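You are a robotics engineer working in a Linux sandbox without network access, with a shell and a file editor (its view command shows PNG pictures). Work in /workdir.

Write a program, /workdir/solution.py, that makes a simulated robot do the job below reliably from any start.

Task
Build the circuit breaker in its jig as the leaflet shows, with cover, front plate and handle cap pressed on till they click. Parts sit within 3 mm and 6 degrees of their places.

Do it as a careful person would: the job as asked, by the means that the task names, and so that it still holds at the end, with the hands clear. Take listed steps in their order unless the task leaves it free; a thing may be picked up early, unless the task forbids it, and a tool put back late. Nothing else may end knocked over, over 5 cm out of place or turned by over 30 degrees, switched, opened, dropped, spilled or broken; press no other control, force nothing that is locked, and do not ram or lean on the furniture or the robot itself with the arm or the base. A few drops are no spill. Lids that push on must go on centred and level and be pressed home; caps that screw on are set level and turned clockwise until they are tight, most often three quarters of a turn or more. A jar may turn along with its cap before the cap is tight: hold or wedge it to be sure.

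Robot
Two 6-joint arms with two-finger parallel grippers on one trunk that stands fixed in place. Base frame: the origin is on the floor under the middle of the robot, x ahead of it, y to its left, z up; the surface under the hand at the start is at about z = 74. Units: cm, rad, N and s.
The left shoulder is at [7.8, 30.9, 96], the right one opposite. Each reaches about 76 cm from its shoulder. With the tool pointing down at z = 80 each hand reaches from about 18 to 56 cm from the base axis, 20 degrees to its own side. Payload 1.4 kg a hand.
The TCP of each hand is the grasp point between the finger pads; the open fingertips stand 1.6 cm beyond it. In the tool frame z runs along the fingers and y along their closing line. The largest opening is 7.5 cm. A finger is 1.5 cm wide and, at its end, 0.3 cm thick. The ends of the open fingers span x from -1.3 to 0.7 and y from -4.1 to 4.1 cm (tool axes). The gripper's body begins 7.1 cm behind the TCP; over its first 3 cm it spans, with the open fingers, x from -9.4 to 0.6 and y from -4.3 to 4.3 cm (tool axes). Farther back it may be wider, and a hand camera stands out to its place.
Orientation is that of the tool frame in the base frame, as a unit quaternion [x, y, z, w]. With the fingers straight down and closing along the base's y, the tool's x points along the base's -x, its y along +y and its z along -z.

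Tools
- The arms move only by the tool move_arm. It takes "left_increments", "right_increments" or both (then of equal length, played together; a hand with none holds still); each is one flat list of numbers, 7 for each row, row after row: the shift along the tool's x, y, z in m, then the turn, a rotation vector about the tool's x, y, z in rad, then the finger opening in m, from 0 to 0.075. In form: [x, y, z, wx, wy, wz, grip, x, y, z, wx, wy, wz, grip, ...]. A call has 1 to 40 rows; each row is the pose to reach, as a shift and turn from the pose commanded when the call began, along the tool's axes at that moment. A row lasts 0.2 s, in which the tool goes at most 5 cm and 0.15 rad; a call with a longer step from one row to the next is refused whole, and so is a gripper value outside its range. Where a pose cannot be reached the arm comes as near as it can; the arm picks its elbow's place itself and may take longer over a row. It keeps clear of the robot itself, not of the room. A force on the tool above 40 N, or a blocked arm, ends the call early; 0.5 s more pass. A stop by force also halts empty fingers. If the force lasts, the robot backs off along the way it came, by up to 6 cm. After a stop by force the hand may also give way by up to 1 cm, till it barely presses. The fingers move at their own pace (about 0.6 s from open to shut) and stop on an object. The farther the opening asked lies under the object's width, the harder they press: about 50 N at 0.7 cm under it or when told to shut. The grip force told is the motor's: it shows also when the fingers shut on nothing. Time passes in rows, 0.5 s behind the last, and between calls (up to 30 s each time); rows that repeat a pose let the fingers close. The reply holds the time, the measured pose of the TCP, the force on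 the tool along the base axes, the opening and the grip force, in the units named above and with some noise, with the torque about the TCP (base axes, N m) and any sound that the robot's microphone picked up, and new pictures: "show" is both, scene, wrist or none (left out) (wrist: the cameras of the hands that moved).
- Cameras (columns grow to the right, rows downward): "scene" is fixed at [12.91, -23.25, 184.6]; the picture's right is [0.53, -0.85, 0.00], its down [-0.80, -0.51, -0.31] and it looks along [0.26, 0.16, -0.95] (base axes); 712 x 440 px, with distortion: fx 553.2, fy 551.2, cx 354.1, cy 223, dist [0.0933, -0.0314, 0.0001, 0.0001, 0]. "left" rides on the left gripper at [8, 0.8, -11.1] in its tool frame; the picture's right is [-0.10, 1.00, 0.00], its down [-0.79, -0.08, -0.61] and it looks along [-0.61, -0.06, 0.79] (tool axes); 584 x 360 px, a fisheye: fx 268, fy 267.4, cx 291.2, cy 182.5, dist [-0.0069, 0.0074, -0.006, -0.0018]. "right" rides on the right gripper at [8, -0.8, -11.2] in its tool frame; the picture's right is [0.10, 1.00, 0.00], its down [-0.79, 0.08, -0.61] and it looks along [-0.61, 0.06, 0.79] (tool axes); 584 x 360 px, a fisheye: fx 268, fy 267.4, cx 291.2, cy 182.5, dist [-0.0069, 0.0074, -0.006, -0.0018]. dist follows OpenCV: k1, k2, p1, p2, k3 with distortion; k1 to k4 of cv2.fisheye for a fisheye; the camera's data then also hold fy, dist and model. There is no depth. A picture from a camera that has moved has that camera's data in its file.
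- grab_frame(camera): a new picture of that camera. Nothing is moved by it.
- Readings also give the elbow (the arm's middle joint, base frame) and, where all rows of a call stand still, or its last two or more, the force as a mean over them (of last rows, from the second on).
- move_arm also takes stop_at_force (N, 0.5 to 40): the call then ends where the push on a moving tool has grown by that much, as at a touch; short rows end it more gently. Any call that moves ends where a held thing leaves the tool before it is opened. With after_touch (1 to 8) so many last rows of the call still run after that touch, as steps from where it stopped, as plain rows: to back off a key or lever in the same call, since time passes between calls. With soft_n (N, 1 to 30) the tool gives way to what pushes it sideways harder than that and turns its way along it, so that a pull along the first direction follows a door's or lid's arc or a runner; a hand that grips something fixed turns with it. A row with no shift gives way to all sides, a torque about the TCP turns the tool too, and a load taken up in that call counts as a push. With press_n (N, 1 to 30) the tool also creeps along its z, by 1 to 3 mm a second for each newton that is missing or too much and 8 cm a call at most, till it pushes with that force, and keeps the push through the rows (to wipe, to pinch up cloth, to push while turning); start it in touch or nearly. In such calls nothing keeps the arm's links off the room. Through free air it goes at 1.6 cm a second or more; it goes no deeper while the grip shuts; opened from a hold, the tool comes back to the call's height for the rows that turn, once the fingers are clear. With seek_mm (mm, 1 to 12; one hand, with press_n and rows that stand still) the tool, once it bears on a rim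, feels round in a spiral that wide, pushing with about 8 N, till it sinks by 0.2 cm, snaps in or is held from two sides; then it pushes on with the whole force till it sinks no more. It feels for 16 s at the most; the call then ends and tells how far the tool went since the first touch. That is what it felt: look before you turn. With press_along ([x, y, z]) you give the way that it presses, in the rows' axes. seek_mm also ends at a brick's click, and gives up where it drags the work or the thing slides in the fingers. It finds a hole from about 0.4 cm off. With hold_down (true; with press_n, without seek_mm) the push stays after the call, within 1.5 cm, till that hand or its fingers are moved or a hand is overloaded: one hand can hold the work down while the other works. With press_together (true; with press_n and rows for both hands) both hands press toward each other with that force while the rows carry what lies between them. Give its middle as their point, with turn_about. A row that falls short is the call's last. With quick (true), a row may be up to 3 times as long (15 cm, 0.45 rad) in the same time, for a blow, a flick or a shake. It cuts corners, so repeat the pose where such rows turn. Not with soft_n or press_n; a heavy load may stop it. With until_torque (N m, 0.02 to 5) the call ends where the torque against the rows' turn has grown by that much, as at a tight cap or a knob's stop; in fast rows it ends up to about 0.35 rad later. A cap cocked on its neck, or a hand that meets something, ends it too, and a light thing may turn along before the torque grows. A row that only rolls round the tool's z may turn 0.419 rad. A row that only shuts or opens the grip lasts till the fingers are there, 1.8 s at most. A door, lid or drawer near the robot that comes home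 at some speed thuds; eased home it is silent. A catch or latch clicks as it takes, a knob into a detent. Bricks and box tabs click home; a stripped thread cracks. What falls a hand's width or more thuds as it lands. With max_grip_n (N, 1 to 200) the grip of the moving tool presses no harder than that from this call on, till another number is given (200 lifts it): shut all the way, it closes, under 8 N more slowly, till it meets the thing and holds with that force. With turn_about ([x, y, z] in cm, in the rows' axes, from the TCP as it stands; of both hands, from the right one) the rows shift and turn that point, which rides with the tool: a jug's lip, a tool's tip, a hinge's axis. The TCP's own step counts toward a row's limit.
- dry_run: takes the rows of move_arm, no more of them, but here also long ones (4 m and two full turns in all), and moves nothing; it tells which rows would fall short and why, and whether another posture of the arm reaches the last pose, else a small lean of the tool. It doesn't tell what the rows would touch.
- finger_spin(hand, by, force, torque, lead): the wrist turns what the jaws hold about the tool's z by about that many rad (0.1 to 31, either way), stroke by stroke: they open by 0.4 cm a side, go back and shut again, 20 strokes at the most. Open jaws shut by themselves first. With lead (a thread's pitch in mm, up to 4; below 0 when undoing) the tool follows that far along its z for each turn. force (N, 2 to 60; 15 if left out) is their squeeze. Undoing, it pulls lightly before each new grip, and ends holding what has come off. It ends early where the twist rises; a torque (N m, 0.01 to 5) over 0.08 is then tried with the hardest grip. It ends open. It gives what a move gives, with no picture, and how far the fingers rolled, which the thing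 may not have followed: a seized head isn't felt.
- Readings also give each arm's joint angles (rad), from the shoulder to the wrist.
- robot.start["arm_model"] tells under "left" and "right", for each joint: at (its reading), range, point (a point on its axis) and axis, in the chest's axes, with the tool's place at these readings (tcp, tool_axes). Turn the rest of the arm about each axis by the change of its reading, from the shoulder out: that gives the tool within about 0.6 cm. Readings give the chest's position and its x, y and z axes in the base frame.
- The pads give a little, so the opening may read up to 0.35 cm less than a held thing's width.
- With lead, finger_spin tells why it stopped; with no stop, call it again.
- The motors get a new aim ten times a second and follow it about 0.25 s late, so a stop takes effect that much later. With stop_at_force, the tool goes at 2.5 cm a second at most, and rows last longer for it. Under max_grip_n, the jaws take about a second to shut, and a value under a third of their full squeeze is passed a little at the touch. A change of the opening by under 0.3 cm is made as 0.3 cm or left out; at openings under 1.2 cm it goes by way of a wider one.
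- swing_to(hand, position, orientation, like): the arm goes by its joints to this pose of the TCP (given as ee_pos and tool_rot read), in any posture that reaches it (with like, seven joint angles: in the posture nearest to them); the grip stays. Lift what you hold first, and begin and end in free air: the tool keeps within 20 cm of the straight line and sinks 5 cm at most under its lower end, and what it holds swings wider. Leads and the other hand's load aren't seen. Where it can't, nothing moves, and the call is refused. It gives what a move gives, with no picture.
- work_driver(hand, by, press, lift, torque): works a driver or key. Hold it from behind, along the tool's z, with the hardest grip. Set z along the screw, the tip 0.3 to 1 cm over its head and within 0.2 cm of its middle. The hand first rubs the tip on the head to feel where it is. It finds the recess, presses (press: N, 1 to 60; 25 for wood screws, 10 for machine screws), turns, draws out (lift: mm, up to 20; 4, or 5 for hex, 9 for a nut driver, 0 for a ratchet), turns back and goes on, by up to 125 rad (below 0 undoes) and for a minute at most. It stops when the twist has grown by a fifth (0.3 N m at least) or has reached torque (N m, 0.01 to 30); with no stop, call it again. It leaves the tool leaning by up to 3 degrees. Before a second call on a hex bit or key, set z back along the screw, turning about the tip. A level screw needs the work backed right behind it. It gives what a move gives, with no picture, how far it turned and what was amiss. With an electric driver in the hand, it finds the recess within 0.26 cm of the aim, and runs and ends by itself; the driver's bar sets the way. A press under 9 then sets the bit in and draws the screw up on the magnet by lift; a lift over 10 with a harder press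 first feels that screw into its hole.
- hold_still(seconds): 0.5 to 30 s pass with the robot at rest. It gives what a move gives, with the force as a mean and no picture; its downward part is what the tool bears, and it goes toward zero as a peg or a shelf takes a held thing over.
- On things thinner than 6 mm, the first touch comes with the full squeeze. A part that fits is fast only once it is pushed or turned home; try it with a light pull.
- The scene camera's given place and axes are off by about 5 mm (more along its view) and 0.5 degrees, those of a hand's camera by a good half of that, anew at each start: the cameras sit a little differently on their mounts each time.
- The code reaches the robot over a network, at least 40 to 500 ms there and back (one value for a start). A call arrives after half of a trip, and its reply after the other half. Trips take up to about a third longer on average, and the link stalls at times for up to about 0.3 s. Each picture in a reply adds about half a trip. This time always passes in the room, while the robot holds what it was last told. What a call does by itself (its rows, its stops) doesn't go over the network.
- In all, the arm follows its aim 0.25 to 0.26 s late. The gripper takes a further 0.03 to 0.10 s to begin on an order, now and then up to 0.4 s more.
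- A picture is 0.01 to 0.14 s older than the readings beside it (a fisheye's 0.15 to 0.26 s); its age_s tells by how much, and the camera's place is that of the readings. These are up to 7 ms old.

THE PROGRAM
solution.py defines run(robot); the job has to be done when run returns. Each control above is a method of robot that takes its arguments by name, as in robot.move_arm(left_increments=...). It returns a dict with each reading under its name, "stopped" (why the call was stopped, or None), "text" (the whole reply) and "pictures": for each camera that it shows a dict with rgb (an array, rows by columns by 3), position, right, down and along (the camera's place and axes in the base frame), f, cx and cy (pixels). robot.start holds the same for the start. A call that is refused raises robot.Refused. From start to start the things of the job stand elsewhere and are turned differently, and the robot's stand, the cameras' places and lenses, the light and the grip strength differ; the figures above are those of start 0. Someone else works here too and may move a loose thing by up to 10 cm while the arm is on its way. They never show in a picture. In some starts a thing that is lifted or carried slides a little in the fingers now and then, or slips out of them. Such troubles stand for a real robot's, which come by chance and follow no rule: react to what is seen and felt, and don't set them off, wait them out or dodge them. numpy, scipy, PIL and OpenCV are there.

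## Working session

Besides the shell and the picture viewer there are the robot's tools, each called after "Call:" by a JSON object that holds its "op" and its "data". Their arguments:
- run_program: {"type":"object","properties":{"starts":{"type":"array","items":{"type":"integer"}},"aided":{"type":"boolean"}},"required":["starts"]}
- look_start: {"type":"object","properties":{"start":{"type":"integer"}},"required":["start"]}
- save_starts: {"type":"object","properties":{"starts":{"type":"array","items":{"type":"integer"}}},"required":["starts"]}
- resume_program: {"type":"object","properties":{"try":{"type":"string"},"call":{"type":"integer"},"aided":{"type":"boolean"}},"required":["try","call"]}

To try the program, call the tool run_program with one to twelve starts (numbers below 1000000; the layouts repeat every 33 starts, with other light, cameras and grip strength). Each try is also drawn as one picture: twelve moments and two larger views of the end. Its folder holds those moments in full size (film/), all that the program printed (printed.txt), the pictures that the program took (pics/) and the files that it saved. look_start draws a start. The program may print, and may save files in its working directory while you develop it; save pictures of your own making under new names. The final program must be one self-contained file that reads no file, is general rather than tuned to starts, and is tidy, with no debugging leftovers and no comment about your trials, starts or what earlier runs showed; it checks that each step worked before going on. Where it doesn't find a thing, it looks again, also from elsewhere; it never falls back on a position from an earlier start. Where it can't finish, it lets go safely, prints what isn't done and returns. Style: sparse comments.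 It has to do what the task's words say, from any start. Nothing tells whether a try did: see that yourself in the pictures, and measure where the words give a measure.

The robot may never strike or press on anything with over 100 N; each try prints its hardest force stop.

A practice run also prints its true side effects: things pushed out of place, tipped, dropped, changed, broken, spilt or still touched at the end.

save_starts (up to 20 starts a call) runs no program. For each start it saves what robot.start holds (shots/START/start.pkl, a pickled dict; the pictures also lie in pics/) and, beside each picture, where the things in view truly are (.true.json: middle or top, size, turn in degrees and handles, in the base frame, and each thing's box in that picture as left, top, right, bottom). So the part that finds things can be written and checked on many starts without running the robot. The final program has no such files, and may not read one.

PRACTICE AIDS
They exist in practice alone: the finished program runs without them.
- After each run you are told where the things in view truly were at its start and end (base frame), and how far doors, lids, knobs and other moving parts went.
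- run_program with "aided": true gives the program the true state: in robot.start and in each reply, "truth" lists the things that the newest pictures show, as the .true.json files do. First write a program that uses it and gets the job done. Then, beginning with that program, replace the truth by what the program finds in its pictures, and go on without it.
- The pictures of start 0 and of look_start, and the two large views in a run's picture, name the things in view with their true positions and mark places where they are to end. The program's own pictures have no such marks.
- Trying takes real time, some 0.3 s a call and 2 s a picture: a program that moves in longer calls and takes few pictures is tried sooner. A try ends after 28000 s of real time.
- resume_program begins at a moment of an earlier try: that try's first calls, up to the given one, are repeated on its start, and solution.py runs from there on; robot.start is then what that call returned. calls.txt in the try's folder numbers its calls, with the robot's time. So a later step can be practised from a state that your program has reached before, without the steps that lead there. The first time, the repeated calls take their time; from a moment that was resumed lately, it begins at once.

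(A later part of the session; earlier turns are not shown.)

```bash
cd /workdir && cat src/k_close.py
```

```text
# ---------------------------------------------------------------- close looks

def line_of_sight(view, fit):
    sight = apply(fit.place, fit.focus) - view.place[:3, 3]
    return sight / norm(sight)


def levelled(view, fit, thing, like, doubt=0.04):
    """How far to move a fit along its line of sight towards the height of `like`: a part's size tells its distance poorly."""
    focus, sight = apply(fit.place, fit.focus), line_of_sight(view, fit)
    back = norm(focus - view.place[:3, 3]) * SWELL[thing.kind]
    rise = apply(like, fit.focus)[2] - focus[2] - back * sight[2]
    return sight * (back + rise * sight[2] / (sight[2] ** 2 + doubt))


def sight(world, view, thing, place, reach):
    """The thing near that place, as a close picture shows it: (score, fit)."""
    shape, hidden = thing.kind.shape, world.scene(view, [thing])
    middle = pose(apply(place, shape.centre))
    poses = [middle @ turn(EZ, a) @ inv(middle) @ place for a in (0, -10, 10, -20, 20)]
    likeness, guess = search(view, shape, poses, reach, hidden)[0]
    fit = Fit(view, [(shape, place)] + hidden, 0, (2, 2, 0.25, 0.004, 0.004, 0.3), (6, 4, 3, 2, 2, 2), guess=guess)
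    say('   sight %.2f+%.2f' % (likeness, fit.score), (fit.place - place)[:3, 3], '%.1f' % heading(fit.place @ inv(place)))
    return likeness + fit.score, fit


def confirm(world, view, thing):
    """Corrects the place of a part, and the calibration for this posture, from a close picture."""
    score, fit = sight(world, view, thing, thing.place, 0.8 if thing.host else 1.5)
    fallen = tilt(thing.place) > 45 and thing.kind is not CAP
    if score < (0.7 if fallen or thing.kind in (BARRIER, TOGGLE) else 1.0):
        raise Trouble('the %s is not where it was' % thing.kind.name, thing.middle)
    place = shifted(fit.place, levelled(view, fit, thing, thing.place))
    world.move(thing, shifted(place, EZ * (thing.place - place)[2, 3]))
    if fit.score > 0.6 and not (fallen or thing.host):
        world.sightings.append(Sighting(view, thing, fit))
        fit = world.fit(view, world.jig, (0.6, 0.6, 0.4, 0.008, 0.008, 0.02), (8, 6, 4, 3, 2, 2))
        if fit.score > 0.65 and fit.seen > 150:
            world.sightings.append(Sighting(view, world.jig, fit))
        before = view.tool
        world.solve()
        view.arm.locate(view)
        say('   solved', (view.tool - before)[:3, 3], (thing.place - place)[:3, 3])


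def intruder(world, view, point, radius, own=None):
    """Whether something that is not known stands near a point."""
    spots = [spot for spot in blobs(world, [view], 3.5) if norm((spot - point)[:2]) < radius]
    return any(not own or cv2.pointPolygonTest(footprint(own), tuple(spot[:2]), True) < -1 for spot in spots)


def lettering(view, kind, place):
    """How well the top of a part matches its label, read upright."""
    text, width = kind.label
    ink = cv2.putText(np.zeros((120, 300), np.uint8), text, (20, 90), cv2.FONT_HERSHEY_SIMPLEX, 3, 255, 13)
    x, y, w, h = cv2.boundingRect(ink)
    ink = cv2.resize(ink[y:y + h, x:x + w], (int(width / 0.04), 15), interpolation=cv2.INTER_AREA)
    ink = cv2.GaussianBlur(np.pad(ink, 3).astype(np.float32), (0, 0), 1.2)
    x, y = np.meshgrid(np.arange(0.6, -0.61, -0.04), np.arange(1, -1.01, -0.04), indexing='ij')
    top = np.stack([x, y, 0 * x + kind.shape.hi[2]], -1)
    seen = view.sample(view.pixels(apply(place, top)).reshape(*x.shape, 2))[..., 0]
    return np.abs(cv2.matchTemplate(seen, ink, cv2.TM_CCOEFF_NORMED)).max()


def white_line(world, view, thing, place):
    """Above 0 if the picture shows the line on the top of the cap so placed, below 0 if it shows none."""
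    x, y = np.meshgrid(np.linspace(-0.5, 0.5, 21), np.linspace(-0.6, 0.6, 7), indexing='ij')
    points, eye = apply(place, np.c_[x.ravel(), y.ravel(), np.full(x.size, CAP.shape.hi[2])]), view.place[:3, 3]
    far = np.linalg.norm(points - eye, axis=1)
    rays = (points - eye) / far[:, None]
    if rays.mean(0) @ place[:3, 2] > -0.25 or (cast(world.scene(view, [thing]), eye, rays)[0] < far).mean() > 0.1:
        return 0
    red, green, _ = view.sample(view.pixels(points).reshape(*x.shape, 2)).mean(1).T
    pale = green / (red + 1)
    ridge = pale - np.maximum(np.minimum.accumulate(pale), np.minimum.accumulate(pale[::-1])[::-1])
    return np.clip((ridge.max() - 0.08) * 20, -1.5, 2.5)


def examine(world, thing):
    """Settles which way round a part stands that looks much the same when turned."""
    kind, evidence = thing.kind, np.zeros(len(thing.kind.twins))
    for arm, bearing in itertools.product(world.nearest_arms(thing.middle), (0, 90, -90, 45, -45, 130, -130)):
        views = world.look(arm, thing.middle, 16, 0, 25 if kind is CAP else 10, bearing)
        for view in clearest(world, views, thing.middle, kind.shape.radius, [thing]):
            if kind is TOGGLE:
                scores = np.array([sight(world, view, thing, way, 1.5)[0] for way in thing.place @ kind.twins])
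                if scores.max() < 0.65:
                    raise Trouble('the %s is not where it was' % kind.name, thing.middle)
                evidence += 8 * scores
                continue
            confirm(world, view, thing)
            evidence += [10 * lettering(view, kind, way) if kind.label else white_line(world, view, thing, way)
                         for way in thing.place @ kind.twins]
        say('   examine', kind.name, evidence)
        if np.diff(np.sort(evidence))[-1] > 1:
            break
    world.move(thing, thing.place @ kind.twins[evidence.argmax()])
    thing.sure = True


def look_again(world, spot):
    """Forgets the loose parts round a spot that are no longer there, and finds them anew."""
    spot, views = np.r_[spot[:2], TABLE], []
    for arm, (far, lean, bearing) in itertools.product(world.nearest_arms(spot), ((30, 0, 0), (26, 10, 60), (26, 10, -60))):
        if len(views) < 3:
            views += world.look(arm, spot, far, 0, lean, bearing)
    for thing in world.loose():
        seeing = clearest(world, views, thing.middle, thing.kind.shape.radius, [thing])[:3]
        if seeing and norm(thing.middle - spot) < 18:
            score, fits = judge(world, thing, seeing, 1.0)
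            say('   still there?', thing.kind.name, thing.middle, '%.2f' % score)
            if score < 1.0 or norm(thing.middle[:2] - spot[:2]) < 1:
                world.things.remove(thing)
    for fallen in (False, True):
        detect(world, views, fallen)
    say('   looked again; missing', [k.name for k in missing(world)])


def look_everywhere(world):
    """Looks over the whole table for what is missing, from other places each time."""
    views = [view for arm in world.arms for spot in SURVEY[arm.side]
             for view in world.look(arm, np.r_[spot + DICE.uniform(-5, 5, 2), TABLE], 28, DICE.uniform(-40, 40))]
    for fallen in (False, True):
        detect(world, views, fallen)
    say('   looked everywhere; missing', [k.name for k in missing(world)])


def texture(view):
    detail = np.log(view.rgb + 15)
    detail -= cv2.GaussianBlur(detail, (0, 0), 2.5)
    return detail / np.sqrt(cv2.GaussianBlur((detail ** 2).sum(2), (0, 0), 4) + 0.002)[..., None]


class Held(Thing):
    """A part in the fingers; its place is given in the tool's frame. vague: how much less sure that is than after a plain grip."""

    def __init__(self, world, arm, thing, guess):
        super().__init__(thing.kind, guess)
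        self.width, self.bias, self.vague, view = arm.opening, np.zeros(3), 1, arm.picture()
        fit = self.fit(world, view, (0.4, 0.05, 0.3, 0.003, 0.006, 0.006), view.tool)
        self.bias = levelled(view, fit, thing, thing.place, 0.35) @ view.tool[:3, :3]
        change = untwist(inv(guess) @ shifted(inv(view.tool) @ fit.place, self.bias))
        self.local = guess @ twist(change * np.clip(fit.score / 0.3 - 1, 0, 1))
        self.remember(view, fit)
        off = untwist(self.local @ inv(guess))
        say('   held %.2f' % fit.score, off[:3], np.degrees(off[3:]), 'bias %.2f' % self.bias[2])

    def shown(self, view):
        return self.kind.shape, view.tool @ shifted(self.local, -self.bias)

    def fit(self, world, view, spread, frame, guess=None):
        return Fit(view, [self.shown(view)] + world.scene(view, [self]), 0, spread, (8, 6, 4, 3, 2, 2), frame, guess)

    def remember(self, view, fit):
        window = np.stack(np.meshgrid(np.arange(120, 460), np.arange(60, 330)), -1)
        which = cast([self.shown(view), (hand(round(view.opening, 1)), view.tool)], view.place[:3, 3], view.rays(window))[3]
        part, fingers = (cv2.dilate(np.float32(which == k).reshape(window.shape[:2]), np.ones((n, n))) for k, n in ((0, 3), (1, 5)))
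        self.mask = part * (1 - fingers)
        self.look = texture(view)[60:330, 120:460] * self.mask[..., None]
        self.score, self.sight = fit.score, line_of_sight(view, fit) @ view.tool[:3, :3]

    def still(self, view):
        """Whether the part shows on the very pixels that it did."""
        now = texture(view)[35:355, 114:466]
        scale = (self.look ** 2).sum() * cv2.matchTemplate((now ** 2).sum(2), self.mask, cv2.TM_CCORR)
        match = cv2.matchTemplate(now, self.look, cv2.TM_CCORR) / np.sqrt(np.maximum(scale, 1e-6))
        say('   still %.2f of %.2f' % (match[24:27, 5:8].max(), match.max()))
        return match[24:27, 5:8].max() >= max(match.max(), 0.35)

    def slid(self, world, view):
        """Whether the part has slid in the fingers; if so, its place follows."""
        if self.still(view):
            return False
        shape, across = self.kind.shape, np.cross(view.tool[:3, 1], EZ)
        upright = pose(view.tool[:3, 3], np.c_[across / norm(across), view.tool[:3, 1], np.cross(across / norm(across), view.tool[:3, 1])])
        fit = self.fit(world, view, (0.1, 0.03, 0.4, 0.003, 0.02, 0.006), upright)
        if fit.score < 0.75 * self.score:
            poses = [view.tool @ turn(EY, a) @ self.local for a in (0, -10, 10, -20, 20, -35, 35)]
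            others = [self.fit(world, view, (1, 0.03, 1, 0.003, 0.5, 0.006), upright, guess)
                      for _, guess in search(view, shape, poses, 1.5, world.scene(view, [self]))[:3]]
            fit = max([fit] + [other for other in others if other.score > fit.score + 0.15], key=lambda f: f.score)
        seen = shifted(inv(view.tool) @ fit.place, self.bias)
        moved = np.sqrt((np.cross(apply(seen, shape.marks) - apply(self.local, shape.marks), self.sight) ** 2).sum(1).mean())
        off = untwist(seen @ inv(self.local))
        say('   hand %.2f' % fit.score, off[:3], np.degrees(off[3:]), 'moved %.2f' % moved)
        if fit.score < 0.4 or moved < 0.1:
            return False
        self.local, self.vague = seen, 1.6
        self.remember(view, fit)
        return True


def side_viewpoint(world, arm, tool, goal):
    """From where the other hand sees a barrier's place, well clear of this one."""
    other, point = world.other(arm), apply(world.jig.place @ goal, EZ * 4)
    (x, y, _), way = point - other.chain.base, -EY * np.sign(other.chain.base[1])
    across, taken = 90 * way[1] - np.degrees(np.arctan2(y, x)), cKDTree(apply(tool, HAND_POINTS))
    for far, lean, share in itertools.product((26, 31, 36, 41), (35, 25), (0.7, 0.4, 1, 0.2)):
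        t = world.viewpoint(other, point, far, 0, lean, across * share)
        if t is not None and extent(t[None], other.grip, way) + extent(tool[None], arm.grip, -way) < 0:
            if taken.query(apply(t, np.vstack([HAND_POINTS, finger_points(other.grip)])))[0].min() > 8:
                return t


def side_view(world, arm, goal):
    """The other hand's picture of a barrier's place, if it gets one; the hand that is over it sees a barrier only edge-on."""
    other, viewpoint = world.other(arm), side_viewpoint(world, arm, arm.tool, goal)
    if viewpoint is None:
        world.park(other)
        return None
    if norm((other.tool - viewpoint)[:3, 3]) > 2:
        world.drive(other, viewpoint)
    view = other.picture()
    view.beside = [(hand(round(arm.opening, 1)), arm.tool)]
    return view


def find_square(view, place, hidden, reach=1.5, cell=0.05):
    """A barrier shows as a plain square, whatever lies behind it. Gives (score, its shift and turn in its own plane)."""
    shape, eye, slack, found = BARRIER.shape, view.place[:3, 3], int(reach / cell), []
    middle = place @ pose(shape.centre)
    face = 0.14 * np.sign(apply(inv(middle), eye)[1])
    wide, high = np.rint(np.ptp(shape.points, axis=0)[::2] / cell).astype(int) + 1
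    x, z = np.meshgrid(*[(np.arange(n + 2 * slack) - (n - 1) / 2 - slack) * cell for n in (wide, high)])
    sides, ends, inner = np.zeros((3, high, wide), np.float32)
    sides[:, [0, -1]], ends[[0, -1]], inner[5:-5, 5:-5] = 1, 1, -0.06
    for angle in np.radians(np.arange(-14, 14.1, 0.5)):
        points = apply(middle @ twist(np.r_[0, face, 0, 0, angle, 0]), np.stack([x, 0 * x, z], -1))
        rays = (points - eye)[::4, ::4]
        far = np.linalg.norm(rays, axis=2)
        clear = cast(hidden, eye, (rays / far[..., None]).reshape(-1, 3))[0].reshape(far.shape) > far - 0.1
        clear = cv2.resize(cv2.erode(clear.astype(np.float32), np.ones((5, 5))), x.shape[::-1])
        if not (clear[np.hypot(x, z) < 2] > 0.5).any():
            continue
        seen = np.log(view.sample(view.pixels(points).reshape(*x.shape, 2)) + 15)
        dz, dx = (np.linalg.norm(d, axis=2) / cell for d in np.gradient(seen, axis=(0, 1)))
        unlike = np.linalg.norm(seen - np.median(seen[(np.hypot(x, z) < 2) & (clear > 0.5)], axis=0), axis=2)
        total = sum(cv2.matchTemplate(np.float32(np.tanh(m) * clear), t, cv2.TM_CCORR)
                    for m, t in ((dx / 0.8, sides), (dz / 0.8, ends), (np.maximum(unlike / 0.2 - 1, 0), inner)))
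        row, col = np.unravel_index(total.argmax(), total.shape)
        length = ((sides + ends) * clear[row:row + high, col:col + wide]).sum()
        shift = rot(EY * angle) @ (np.array([col - slack, 0, row - slack]) * cell)
        found.append((total.max(), total.max() / max(length, 100), np.r_[shift, 0, angle, 0]))
    return max(found, key=lambda f: f[0], default=(0, 0, np.zeros(6)))[1:]


def measure_barrier(world, arm, view, goal, seat):
    """Corrects the place of a barrier in the fingers by how it stands over its seat. Gives whether that was much."""
    middle = pose(BARRIER.shape.centre)
    place = find_seat(world, view, BARRIER, goal) @ inv(seat) @ arm.tool @ arm.held.place
    score, change = find_square(view, place, world.scene(view))
    say('   side %.2f' % score, change[:3], np.degrees(change[3:]))
    if score > 0.4:
        arm.held.local = arm.held.local @ middle @ twist(change) @ inv(middle)
    return score > 0.4 and norm(change * (1, 1, 0.5, 0, 2.8, 0)) > 0.25


def barrier_sits(world, view, thing):
    score, off = find_square(view, find_seat(world, view, BARRIER, thing.local), world.scene(view, [thing]))
    say('   side sits %.2f' % score, off[:3], np.degrees(off[3:]))
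    return score > 0.35 and norm(off[:3]) < 0.35 and abs(off[4]) < 0.09


def find_seat(world, view, kind, goal):
    """Where the picture puts a place in the jig."""
    jig, reaches = world.jig, (6, 4, 3, 2, 2, 2)
    shapes, frame = [(JIG.shape, jig.place)] + world.scene(view, [jig]), pose((jig.place @ goal)[:3, 3])
    fit = Fit(view, shapes, 0, (0.3, 0.3, 0.2, 0.004, 0.004, 0.008), reaches, frame)
    for step in (0.5, 1, 1.5):
        if fit.score < 0.66 - step / 8:
            fit = max([fit] + [Fit(view, shapes, 0, (0.6, 0.6, 0.3, 0.006, 0.006, 0.012), reaches, frame, shifted(jig.place, step * d))
                               for d in (EX, -EX, EY, -EY)], key=lambda f: f.score)
    if fit.score > 0.65:
        world.sightings.append(Sighting(view, jig, fit))
    place = fit.place if fit.score > 0.4 else jig.place
    off = untwist(inv(goal) @ inv(jig.place) @ fit.place @ goal)
    say('   jig %.2f %d' % (fit.score, fit.seen), off[:3], np.degrees(off[3:]))
    for host in world.all(kind.host):
        shapes = [(host.kind.shape, place @ host.local)] + world.scene(view, [host])
        fit = Fit(view, shapes, 0, (0.06, 0.06, 0.002, 0.0002, 0.0002, 0.01), reaches[2:])
        off = untwist(inv(place @ host.kind.seats[0]) @ fit.place)
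        say('   host %.2f %d' % (fit.score, fit.seen), off[:3], np.degrees(off[3:]))
        place = (fit.place if fit.score > 0.4 else place @ host.local) @ inv(host.kind.seats[0])
    return place @ goal


def shows_seated(world, views, thing):
    """Whether these pictures, taken together, show a part in its seat. No more of them are taken than are needed."""
    shape, weight, pull, to_middle = thing.kind.shape, 0, 0, adjoint(pose(-thing.kind.shape.centre))
    play = np.diag([0.1, 0.1, 0.06, 0.012, 0.012, 0.03]) ** 2
    for view in views:
        seat = find_seat(world, view, thing.kind, thing.local)
        fit = Fit(view, [(shape, seat)] + world.scene(view, [thing]), 0, (0.3, 0.3, 0.3, 0.05, 0.05, 0.05), (8, 6, 4, 3, 2, 2))
        say('   sits %.2f' % fit.score)
        if fit.score > 0.45:
            sighting = Sighting(view, thing, fit)
            sure = np.linalg.inv(to_middle @ np.linalg.inv(sighting.white.T @ sighting.white) @ to_middle.T + play / 2)
            weight, pull = weight + sure, pull + sure @ to_middle @ (untwist(inv(seat) @ view.place @ inv(sighting.back)) + sighting.pull)
            off = np.linalg.solve(weight, pull)
            misfit = off @ np.linalg.solve(np.linalg.inv(weight) + play / 2, off)
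            say('   off', off[:3], np.degrees(off[3:]), 'misfit %.1f' % misfit)
            if misfit < 12:
                thing.local = thing.local @ twist(np.clip(off, -0.12, 0.12) * (1, 1, 0, 0, 0, 1))
                return True
    return False


def views_round(world, arm, thing):
    for bearing in (0, 70, -70):
        views = world.look(arm, thing.middle, 20, 0, 20, bearing)
        yield from clearest(world, views, thing.middle + EZ * thing.kind.shape.centre[2], 1, [thing])


def sits(world, arm, thing):
    """Whether a part that was let go sits in its place, as seen from over it or else from farther off; if not, the hand comes back."""
    back, opening, side = arm.tool, arm.grip, thing.kind is BARRIER and side_view(world, arm, thing.local)
    if side and barrier_sits(world, side, thing):
        return True
    if shows_seated(world, itertools.chain([] if side else [arm.picture()], views_round(world, arm, thing)), thing):
        return True
    world.travel(arm, shifted(back, EZ * 2), opening)
    arm.slide(back)
    return False


def check_neighbours(world, arm):
    """Forgets a part that was fitted before and has come out of its place."""
    view = arm.latest
    jig = find_seat(world, view, JIG, np.eye(4))
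    for thing in [t for t in world.things[:-1] if t.host is world.jig]:
        fit = Fit(view, [(thing.kind.shape, jig @ thing.local)] + world.scene(view, [thing]), 0,
                  (0.1, 0.1, 0.03, 0.003, 0.003, 0.02), (4, 3, 2, 2))
        if fit.seen > 60 and fit.score < 0.3:
            say('   GONE?', thing.kind.name, thing.local[:3, 3], '%.2f %d' % (fit.score, fit.seen))
            if not shows_seated(world, views_round(world, arm, thing), thing):
                world.things.remove(thing)
                raise Trouble('a %s has come out of its place' % thing.kind.name, thing.middle)
```

```bash
cd /workdir && cat src/a_base.py src/b_shape.py src/c_parts.py
```

```text
import contextlib
import copy
import functools
import itertools
import re

import cv2
import numpy as np
from scipy import fft
from scipy.spatial import ConvexHull, cKDTree
from scipy.spatial.transform import Rotation

EX, EY, EZ = np.eye(3)
DOWN = np.diag([-1.0, 1, -1, 1])


# ---------------------------------------------------------------- geometry (cm, rad)

def skew(v):
    return np.array([[0, -v[2], v[1]], [v[2], 0, -v[0]], [-v[1], v[0], 0]])


def rot(v):
    angle = np.sqrt(np.dot(v, v))
    if angle < 1e-12:
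        return np.eye(3)
    k = skew(np.asarray(v) / angle)
    return np.eye(3) + np.sin(angle) * k + (1 - np.cos(angle)) * k @ k


def rotvec(r):
    v = np.stack([r[..., 2, 1] - r[..., 1, 2], r[..., 0, 2] - r[..., 2, 0], r[..., 1, 0] - r[..., 0, 1]], -1) / 2
    s, c = np.linalg.norm(v, axis=-1), (np.trace(r, axis1=-2, axis2=-1) - 1) / 2
    if np.min(c) < -0.99:
        return Rotation.from_matrix(r).as_rotvec()
    return v * (np.arctan2(s, c) / np.maximum(s, 1e-12))[..., None]


def pose(p=(0, 0, 0), r=None):
    t = np.eye(4)
    t[:3, 3] = p
    if r is not None:
        t[:3, :3] = r
    return t


def turn(axis, degrees):
    return pose(r=rot(axis * np.radians(degrees)))


def inv(t):
    back = np.array(t)
    back[..., :3, :3] = np.swapaxes(t[..., :3, :3], -1, -2)
    back[..., :3, 3:] = -back[..., :3, :3] @ t[..., :3, 3:]
    return back


def apply(t, points):
    points = np.asarray(points, float)
    if points.ndim == 1:
        return t[..., :3, :3] @ points + t[..., :3, 3]
    return points @ np.swapaxes(t[..., :3, :3], -1, -2) + t[..., None, :3, 3]


def twist(d):
    return pose(d[:3], rot(d[3:]))


def untwist(t):
    return np.concatenate([t[..., :3, 3], rotvec(t[..., :3, :3])], -1)


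def adjoint(t):
    """Carries a twist from the frame t to the frame that t is given in."""
    r = t[:3, :3]
    return np.block([[r, skew(t[:3, 3]) @ r], [0 * r, r]])


def shifted(t, d):
    moved = np.array(t)
    moved[..., :3, 3] += d
    return moved


def heading(t):
    return np.degrees(np.arctan2(t[1, 0] - t[0, 1], t[0, 0] + t[1, 1]))


def tilt(t):
    return np.degrees(np.arccos(np.clip(t[..., 2, 2], -1, 1)))


def wrap(degrees):
    return (degrees + 180) % 360 - 180


def norm(v):
    return float(np.linalg.norm(v))


class Trouble(Exception):
    """A step that did not work; with a spot, things there may not be as they are believed to be."""

    def __init__(self, text, spot=None):
        super().__init__(text)
        self.spot = spot


class OutOfReach(Trouble):
    pass

# ---------------------------------------------------------------- shapes

PAINT = {  # colour of an upper face and of a side face, with the mat as it is given here
    'mat': ((100, 160, 130), (65, 104, 85)), 'board': ((150, 88, 63), (84, 55, 38)),
    'black': ((62, 59, 60), (27, 26, 26)), 'hole': ((52, 50, 51), (30, 29, 28)),
    'steel': ((218, 210, 213), (108, 116, 108)), 'copper': ((224, 129, 74), (85, 63, 32)),
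    'red': ((232, 74, 70), (121, 34, 27)), 'brown': ((155, 97, 70), (97, 56, 30)),
    'cream': ((243, 230, 210), (132, 125, 100)), 'white': ((250, 240, 243), (134, 134, 128)),
    'orange': ((270, 146, 86), (150, 85, 40)), 'blue': ((105, 143, 222), (19, 66, 124)),
    'navy': ((51, 93, 170), (12, 40, 88)), 'yellow': ((258, 220, 78), (140, 118, 22)),
    'grey': ((165, 162, 165), (78, 83, 91)), 'mirror': ((185, 182, 183), (83, 107, 94)),
    'slate': ((80, 76, 78), (37, 34, 31)), 'brass': ((163, 140, 76), (95, 97, 43)),
    'stack': ((110, 112, 114), (62, 62, 60)), 'paper': ((230, 214, 203), (200, 188, 176)),
    'finger': ((55, 55, 55), (50, 52, 51)),
}
PAINTS = list(PAINT)
TONES = np.array(list(PAINT.values()), np.float32)
FINGER, METALS = PAINTS.index('finger'), [PAINTS.index(paint) for paint in ('steel', 'mirror', 'brass')]


def box(paint, x0, x1, y0, y1, z0, z1):
    return paint, np.array(list(itertools.product((x0, x1), (y0, y1), (z0, z1))), float)


def patch(paint, x0, x1, y0, y1, z):
    return box(paint, x0, x1, y0, y1, z - 0.01, z + 0.01)


def peg(paint, centre, radius, length, axis=2, sides=8):
    a = (np.arange(sides) + 0.5) * 2 * np.pi / sides
    ring = [(radius * np.cos(t), radius * np.sin(t), h) for h in (0, length) for t in a]
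    return paint, np.roll(np.array(ring), axis + 1, axis=1) + centre


def mirrored(solids, axis=1):
    return solids + [(paint, v * (1 - 2 * np.eye(3)[axis])) for paint, v in solids]


def spread(solids, offsets):
    return [(paint, v + o) for o in offsets for paint, v in solids]


class Shape:
    """A thing made of painted convex solids."""

    def __init__(self, solids, step=0.25):
        planes, first, paints, ends, sides, points, base = [], [], [], [], [], [], 0
        for paint, v in solids:
            faces = []
            for eq in ConvexHull(v).equations:
                if not any(np.abs(eq - f).max() < 1e-6 for f in faces):
                    faces.append(eq)
            faces = np.array(faces)
            on = np.abs(v @ faces[:, :3].T + faces[:, 3]) < 1e-6
            size = np.ptp(v, axis=0)
            thin = int(np.argmin(size))
            for i, j in itertools.combinations(range(len(v)), 2):
                shared = np.flatnonzero(on[i] & on[j])
                doubled = size[thin] < 0.05 and min(v[i, thin], v[j, thin]) < v[:, thin].mean()
                if len(shared) == 2 and not doubled and paint != 'finger':
                    ends.append((base + i, base + j))
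                    sides.append(shared + len(planes) if size[thin] >= 0.05 else (-1, -1))
            first.append(len(planes))
            planes += list(faces)
            paints += [PAINTS.index(paint)] * len(faces)
            points.append(v)
            base += len(v)
        self.solids, self.points = points, np.vstack(points)
        self.planes, self.paints, counts = np.array(planes), np.array(paints), np.diff(first + [len(planes)])
        self.groups = [np.array(first)[counts == n, None] + np.arange(n) for n in np.unique(counts)]
        self.lo, self.hi = self.points.min(0), self.points.max(0)
        self.centre, self.radius = (self.lo + self.hi) / 2, norm(self.hi - self.lo) / 2
        marks = []
        for (i, j), faces in zip(ends, sides):
            n = int(norm(self.points[i] - self.points[j]) / step + 0.4)
            marks += [(i, j, *faces, (k + 0.5) / n) for k in range(n)]
        marks = np.array(marks).reshape(-1, 5)
        self.ends, self.sides, self.share = marks[:, :2].astype(int), marks[:, 2:4].astype(int), marks[:, 4:]
        a, b = self.points[self.ends[:, 0]], self.points[self.ends[:, 1]]
        self.marks = a + (b - a) * self.share
        self.tangents = (b - a) / np.linalg.norm(b - a, axis=1, keepdims=True)

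    def cast(self, origin, rays):
        """Distance to the first face along each ray (own frame), and that face."""
        gap = self.planes[:, :3] @ origin + self.planes[:, 3]
        scaled = (-self.planes[:, :3] / np.where(gap == 0, 1e-9, gap)[:, None]).astype(np.float32)
        rays = np.ascontiguousarray(rays.T, np.float32)
        nearest, face = np.full(rays.shape[1], 1e-6, np.float32), np.zeros(rays.shape[1], int)
        for group in self.groups:
            ranked = np.take_along_axis(group, np.argsort(-gap[group], 1), 1)
            count = np.maximum((gap[group] > 0).sum(1, keepdims=True), 1)
            front = np.take_along_axis(ranked, np.minimum(np.arange(count.max()), count - 1), 1).T
            back = np.take_along_axis(ranked, np.maximum(np.arange(count.min(), group.shape[1]), count), 1).T
            entering = (scaled[front.ravel()] @ rays).reshape(*front.shape, -1)  # inverse distances
            enter = entering.min(0)
            enter *= enter > (scaled[back.ravel()] @ rays).reshape(*back.shape, -1).max(0)
            i = np.flatnonzero(enter.max(0) > nearest)
            solid = enter[:, i].argmax(0)
            nearest[i], face[i] = enter[solid, i], front[entering[:, solid, i].argmin(0), solid]
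        return 1 / nearest, face


def cast(things, origin, rays):
    """Depth, paint, upward part of the normal and thing met by each ray; the mat where none is met."""
    n = len(rays)
    depth, paint, which = np.full(n, 1e4), np.zeros(n, int), np.full(n, -1)
    normal = np.tile(EZ, (n, 1))
    for k, (shape, t) in enumerate(things):
        to = apply(t, shape.centre) - origin
        near = np.flatnonzero(to @ to - np.maximum(rays @ to, 0) ** 2 < shape.radius ** 2)
        for part in np.array_split(near, len(near) // 2000 + 1) if len(near) else ():
            d, face = shape.cast(apply(inv(t), origin), rays[part] @ t[:3, :3])
            hit = d < depth[part]
            i, face = part[hit], face[hit]
            depth[i], paint[i], which[i] = d[hit], shape.paints[face], k
            normal[i] = shape.planes[face, :3] @ t[:3, :3].T
    return depth, paint, normal, which


def tone(paint, normal):
    up = np.clip(normal[:, 2:], 0, 1)
    return TONES[paint, 0] * up + TONES[paint, 1] * (1 - up)



# ---------------------------------------------------------------- the kit
# Parts are given as they stand in the breaker: x away from the robot, y to the left, z from their foot.

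TABLE, POLE = 74.0, 3.4
SLOTS = (-3.9, -1.3, 1.3, 3.9)
POLES = [(0, k * POLE, 0) for k in (-1, 0, 1)]


def bolt(x, y, z):
    return [peg('steel', (x, y, z), 0.67, 0.08, sides=12), peg('hole', (x, y, z), 0.48, 0.54, sides=6)]


def lug(inner, outer):
    return [box('steel', inner, outer, -1, 1, 0.35, 3.2), peg('hole', ((inner + outer) / 2, 0, 3.3), 0.29, 0.02, sides=6),
            peg('hole', (outer - 0.01, 0, 1.4), 0.71, 0.02, axis=0, sides=10)]


def jig_solids():
    quarter = bolt(7.9, 7.3, 0.81) + [
        box('steel', 6.79, 9.11, 5.41, 6.12, 0.81, 2.04), box('steel', 8.41, 9.11, 3.89, 5.41, 0.81, 2.04),
        box('black', 0.7, 6.95, 1.6, 1.8, 1.31, 3.62), box('black', 7.03, 7.22, 1.21, 2.19, 1.31, 3.62),
        box('black', 7.22, 8.25, 1.21, 1.4, 1.31, 3.62), box('black', 7.22, 8.25, 2, 2.19, 1.31, 3.62),
        box('black', 2.2, 2.34, 4.62, 4.98, 1.31, 3.62), box('black', 8, 8.25, 2.19, 4.98, 0.81, 1.92)]
    half = [box('black', -8.25, 8.25, 4.98, 5.25, 0.81, 3.62), box('black', -0.7, 0.7, 1.6, 1.8, 1.31, 2.36)]
    for x in (-6.19, -2.83, 3.22, 6.18):
        half += [box('black', x - 0.07, x + 0.07, y0, y1, 1.31, 3.62) for y0, y1 in ((1.24, 2.16), (4.64, 4.98))]
    return (mirrored(mirrored(quarter, 0) + half) + mirrored([box('black', 8, 8.25, -1.21, 1.21, 0.81, 1.92)], 0)
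            + spread([patch('board', -5.61, -3.4, -0.81, 0.81, 1.31)], POLES)
            + [box('board', -9.46, 9.46, -8.32, 8.32, 0, 0.81), box('black', -8.24, 8.24, -5.24, 5.24, 0.81, 1.31),
               box('black', 2.09, 2.31, -4.98, 4.98, 1.31, 1.8)])


def cover_solids():
    half = [box('white', -1.57, 1.57, 4.58, 5.26, 0.85, 3.63), box('white', -1.57, 1.57, 0.8, 2.26, 0.85, 3.63),
            box('grey', -1.57, 1.57, 2.26, 4.58, 2.2, 2.4), box('black', -1.2, 1.2, 0.8, 1.68, 3.63, 5.13)]
    end = [box('white', 1.57, 6.31, -5.26, 5.26, 0.85, 3.63), box('black', 1.2, 1.78, -1.68, 1.68, 3.63, 5.13)]
    vents = [patch('hole', x - 0.12, x + 0.12, -1.09, 1.09, 3.63) for x in (3.8, 4.4, 5, 5.6)]
    tabs = mirrored(mirrored([box('white', 1.35, 2.1, 4.65, 4.9, 0, 0.85)], 0))
    return (mirrored(half) + mirrored(end, 0) + spread(vents, POLES) + tabs
            + [patch('orange', -5.81, -3.31, 1.01, 4.41, 3.63)])


class Kind:
    """What a thing looks like, where it belongs and how it may be held.

    seats: places in the jig. holds: (closing axes, reluctance, bounds of the block that is held).
    gates: (height over the seat at which it meets a guide, play along x, play along y). drop: how far it may slide in
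    by itself. host: the part that it goes onto. twins: (axis, angles) of the turns after which it looks much the same.
    """

    def __init__(self, name, solids, marker, count=1, seats=(), holds=(), gates=(), drop=0.0, turns=(0,), host=None,
                 clicks=False, twins=None, label=None):
        self.name, self.shape, self.marker, self.count = name, Shape(solids), PAINTS.index(marker), count
        self.seats = [pose(s[:3]) @ turn(EZ, s[3] if len(s) > 3 else 0) for s in seats]
        self.holds, self.gates, self.drop, self.host, self.clicks, self.label = holds, np.array(gates), drop, host, clicks, label
        self.turns, middle = [turn(EZ, a) for a in turns], pose(self.shape.centre)
        self.twins = twins and np.array([middle @ turn(twins[0], a) @ inv(middle) for a in twins[1]])
        bounds = np.array([(v.min(0), v.max(0)) for v in self.shape.solids])
        bulk = np.ptp(bounds, axis=1).prod(1)
        self.balance = bulk @ bounds.mean(1) / bulk.sum()
        faces = np.unique(ConvexHull(self.shape.points).equations.round(4), axis=0)
        heights = -faces[:, :3] @ self.balance - faces[:, 3]
        stable = (heights[:, None] * (faces[:, :3] @ faces[:, :3].T) <= heights + 1e-3).all(1)
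        self.rests = [np.eye(4)]
        for face in faces[stable & (heights < 1.5 * self.balance[2])]:
            if all(rest[2, :3] @ face[:3] > -0.95 for rest in self.rests):
                axis = np.cross(EZ, face[:3]) if face[2] < 0.999 else EY
                self.rests.append(pose((0, 0, -face[3]), rot(axis / norm(axis) * np.arccos(-face[2]))))


JIG = Kind('jig', jig_solids(), 'board')
RACK_SOLIDS = [box('navy', -6.5, 6.5, -2.2, 2.2, 0, 0.5)] + mirrored(bolt(5.67, 0, 0.5), 0) + spread(
    mirrored([box('navy', 0.24, 0.55, -1.6, 1.6, 0.5, 2)], 0), [(x, 0, 0) for x in SLOTS])
RACK = Kind('rack', RACK_SOLIDS, 'navy', seats=[(x, 0, 0.5, 90) for x in SLOTS])
FULL_RACK = Kind('rack', RACK_SOLIDS + [box('grey', x - 0.14, x + 0.14, -2.75, 2.75, 0.5, 6.1) for x in SLOTS], 'navy')
CONTACT = Kind('fixed contact', lug(1.27, 2.75) + [
    box('copper', -2.75, 2.75, -1.01, 1.01, 0, 0.35), box('steel', -2.47, -1.85, -0.37, 0.37, 0.35, 0.51)],
    'copper', 3, [(5.16, y, 1.31) for y in (0, POLE, -POLE)],
    [('xyz', 0, 1.27, 2.75, -1, 1, 0, 3.2)], [(2.31, 0.6, 0.22), (0.55, 0.1, 0.12)], drop=0.1)
SPLITTER = Kind('splitter pack', mirrored([
    box('red', -1.29, 1.29, 1.29, 1.51, 0, 3.95), box('steel', -1.12, -0.02, 0.65, 1.29, 3.8, 3.9),
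    box('stack', -1.12, -0.02, 0.65, 1.29, 0.2, 3.8)]) + [
    box('red', 1.2, 1.29, -1.29, 1.29, 0, 3.75), box('steel', -0.02, 1.26, -1.29, 1.29, 3.8, 3.9),
    box('stack', -0.02, 1.2, -1.29, 1.29, 0.2, 3.8)],
    'red', 3, [(4.7, y, 1.8) for y in (0, POLE, -POLE)],
    [('yz', 0, -1.29, 1.29, -1.51, 1.51, 0, 3.95), ('x', 0.2, -1.29, 1.29, 0.65, 1.51, 0, 3.9),
     ('x', 0.2, -1.29, 1.29, -1.51, -0.65, 0, 3.9)], [(1.82, 0.11, 0.11)], drop=1.15)
TRIP = Kind('trip unit', lug(-0.97, -2.45) + mirrored([box('brown', -0.53, 2.45, 1.3, 1.51, 0, 4.25)]) + [
    box('steel', -0.36, 2.45, -1.3, 1.3, 4.1, 4.25), peg('blue', (1.36, 0, 4.25), 0.53, 0.06, sides=10),
    box('brown', 2.25, 2.45, -1.3, 1.3, 0, 1.15), box('brown', -0.53, 2.25, -1.3, 1.3, 0, 0.3),
    box('copper', -2.45, -0.53, -1, 1, 0, 0.35),
    box('hole', -0.2, 2.2, -1.3, 1.3, 0.35, 4.1), box('stack', 2.2, 2.3, -0.8, 0.8, 1.15, 4.1)],
    'brown', 3, [(-5.46, y, 1.31) for y in (0, POLE, -POLE)],
    [('yz', 0, -0.53, 2.45, -1.51, 1.51, 0, 4.25), ('x', 0.5, -0.53, 2.45, -1.51, 1.51, 0, 4.25),
     ('y', 0.3, -2.45, -0.97, -1, 1, 0, 3.2)], [(2.31, 0.12, 0.11), (0.55, 0.12, 0.12)], drop=1.3)
CROSSBAR = Kind('contact crossbar', spread([
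    box('cream', -2.65, -0.67, -1.08, 1.08, 0, 2.5), patch('copper', -2.36, -0.67, -0.34, 0.34, 2.5),
    box('copper', -0.67, 2.64, -0.4, 0.4, 0.45, 1.17)], POLES) + [box('cream', -2.27, -1.05, -4.88, 4.88, 0.1, 1.32)],
    'cream', 1, [(1.66, 0, 2.28)], [('xyz', 0, -2.65, -0.67, y - 1.08, y + 1.08, 0, 2.5) for _, y, _ in POLES],
    [(3, 0.38, 0.2), (1.24, 0.1, 0.1)], drop=0.4)
TOGGLE = Kind('toggle mechanism', mirrored([
    box('mirror', -2.14, -0.4, 1.21, 1.48, 0, 4.55), box('mirror', 0.96, 2.14, 1.21, 1.48, 0, 4.55),
    box('mirror', -0.4, 0.96, 1.21, 1.48, 2.3, 4.55), box('hole', -1.7, 1.82, 0.41, 1.21, 3.8, 4.54)]) + [
    box('mirror', 0, 0.52, -0.39, 0.39, 4.55, 7.45), box('steel', -2.07, 2.04, -0.4, 0.4, 4.25, 4.56),
    box('brass', -2.04, -1.74, -1.21, 1.21, 4, 4.3), box('brass', 1.8, 2.1, -1.21, 1.21, 4, 4.3)],
    'hole', 1, [(-0.28, 0, 1.31)], [('y', 0, -2.14, 2.14, -1.48, 1.48, 2.3, 4.55), ('xy', 1, 0, 0.52, -0.39, 0.39, 4.55, 7.45)],
    [(4.25, 0.55, 0.5), (3.47, 1, 0.13), (2.3, 0.1, 0.11)], drop=0.4, twins=(EZ, (0, 180)))
COVER = Kind('cover', cover_solids(), 'orange', 1, [(0, 0, 2.77)], [('xy', 0, -1.78, 1.78, -1.68, 1.68, 3.63, 5.13)],
             [(2.1, 0.12, 0.15), (0.9, 0.1, 0.1)], clicks=True)
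TERMINALS = [peg('brass', (x, y, 2.15), 0.22, 0.03, sides=6) for x in (-1.02, 1.02) for y in (-0.6, 0, 0.6)]
ALARM, SHUNT = (
    Kind(name, [box(paint, -1.5, 1.5, -1.1, 1.1, 0, 2.15)] + TERMINALS, paint, 1, [(0, y, 5.17)],
         [('xyz', 0, -1.5, 1.5, -1.1, 1.1, 0, 2.15)], [(1.23, 0.09, 0.09)], drop=0.6, host=COVER, twins=(EZ, (0, 180)), label=label)
    for name, paint, y, label in (('alarm switch', 'yellow', 3.42, ('AL', 1.15)), ('shunt release', 'blue', -3.42, ('SHT', 1.5))))
PLATE = Kind('front plate', mirrored([
    box('slate', -2.7, 2.7, 1.8, 5.03, 1.17, 1.37), box('slate', -2.7, 2.7, 4.83, 5.03, 0, 1.17)]) + mirrored([
    box('slate', 2.5, 2.7, -4.83, 4.83, 0, 1.17), box('slate', 1.88, 2.7, -1.8, 1.8, 1.17, 1.37)], 0) + [
    patch('orange', -2.68, -2.07, -4.9, 4.9, 1.37)],
    'orange', 1, [(0, 0, 6.4)], [('x', 0, -2.7, 2.7, -5.03, 5.03, 0, 1.37)], [(0.95, 0.5, 0.25), (0.4, 0.1, 0.1)],
    host=COVER, clicks=True)
CAP = Kind('handle cap', [box('red', -0.65, 0.65, -1.09, 1.09, 0, 2.18)], 'red', 1, [(-0.02, 0, 7.9)],
           [('xyz', 0, -0.65, 0.65, -1.09, 1.09, 0, 2.18)], [(0.86, 0.08, 0.08)], turns=(0, 180), host=TOGGLE, clicks=True,
           twins=(EX, (0, 90, 180, 270)))
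BARRIER = Kind('phase barrier', [box('grey', -2.75, -1.96, -0.25, 0.25, 0, 5.6), box('grey', -1.96, 2.75, -0.14, 0.14, 0, 5.6)],
               'grey', 4, [(10.03, -1.7, 1.31), (10.03, 1.7, 1.31), (-10.03, 1.7, 1.31, 180), (-10.03, -1.7, 1.31, 180)],
               [('y', 0, -1.96, 2.75, -0.14, 0.14, 0, 5.6)], [(2.31, 0.12, 0.08)])
LEAFLET = Kind('leaflet', [('paper', apply(turn(EY, -60), box('paper', 0, 29.7, -21, 21, -0.3, 0)[1]))], 'paper')
STAND = Shape([box('paper', x, 19, -21, 21, 0, min(1.73 * x + 1, 26)) for x in np.arange(0, 15, 0.5)], step=99)
ORDER = [CONTACT, SPLITTER, TRIP, CROSSBAR, TOGGLE, COVER, ALARM, SHUNT, PLATE, CAP, BARRIER]
SWELL = dict(zip(ORDER, np.array([22, 11, -14, 14, 9, 14, 0, -6, 2, 23, 10]) / 1000))  # how much larger than its shape a part shows

SECTIONS = np.array([(-6.1, 0.48, -6.92, 0.34, 2.48), (-4.73, 0.51, -5.78, 0.26, 2.44),  # z, both x, both y of a finger
                     (-0.61, 0.59, -2.34, 0.02, 0.66), (1.63, 0.63, -0.47, 0, 0.31)])


def finger_at(z):
    return [np.interp(z, SECTIONS[:, 0], column) for column in SECTIONS.T[1:]]


def finger_solids(opening, paint):
    rings = [[(x, opening / 2 + y, s[0]) for x in s[1:3] for y in s[3:]] for s in SECTIONS]
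    return mirrored([(paint, np.array(a + b)) for a, b in zip(rings, rings[1:])])


PALM = [box('finger', -9.4, 0.8, -5, 5, -10, -6.1), box('finger', -7.6, -1.2, -3.2, 3.2, -26, -10)]
```

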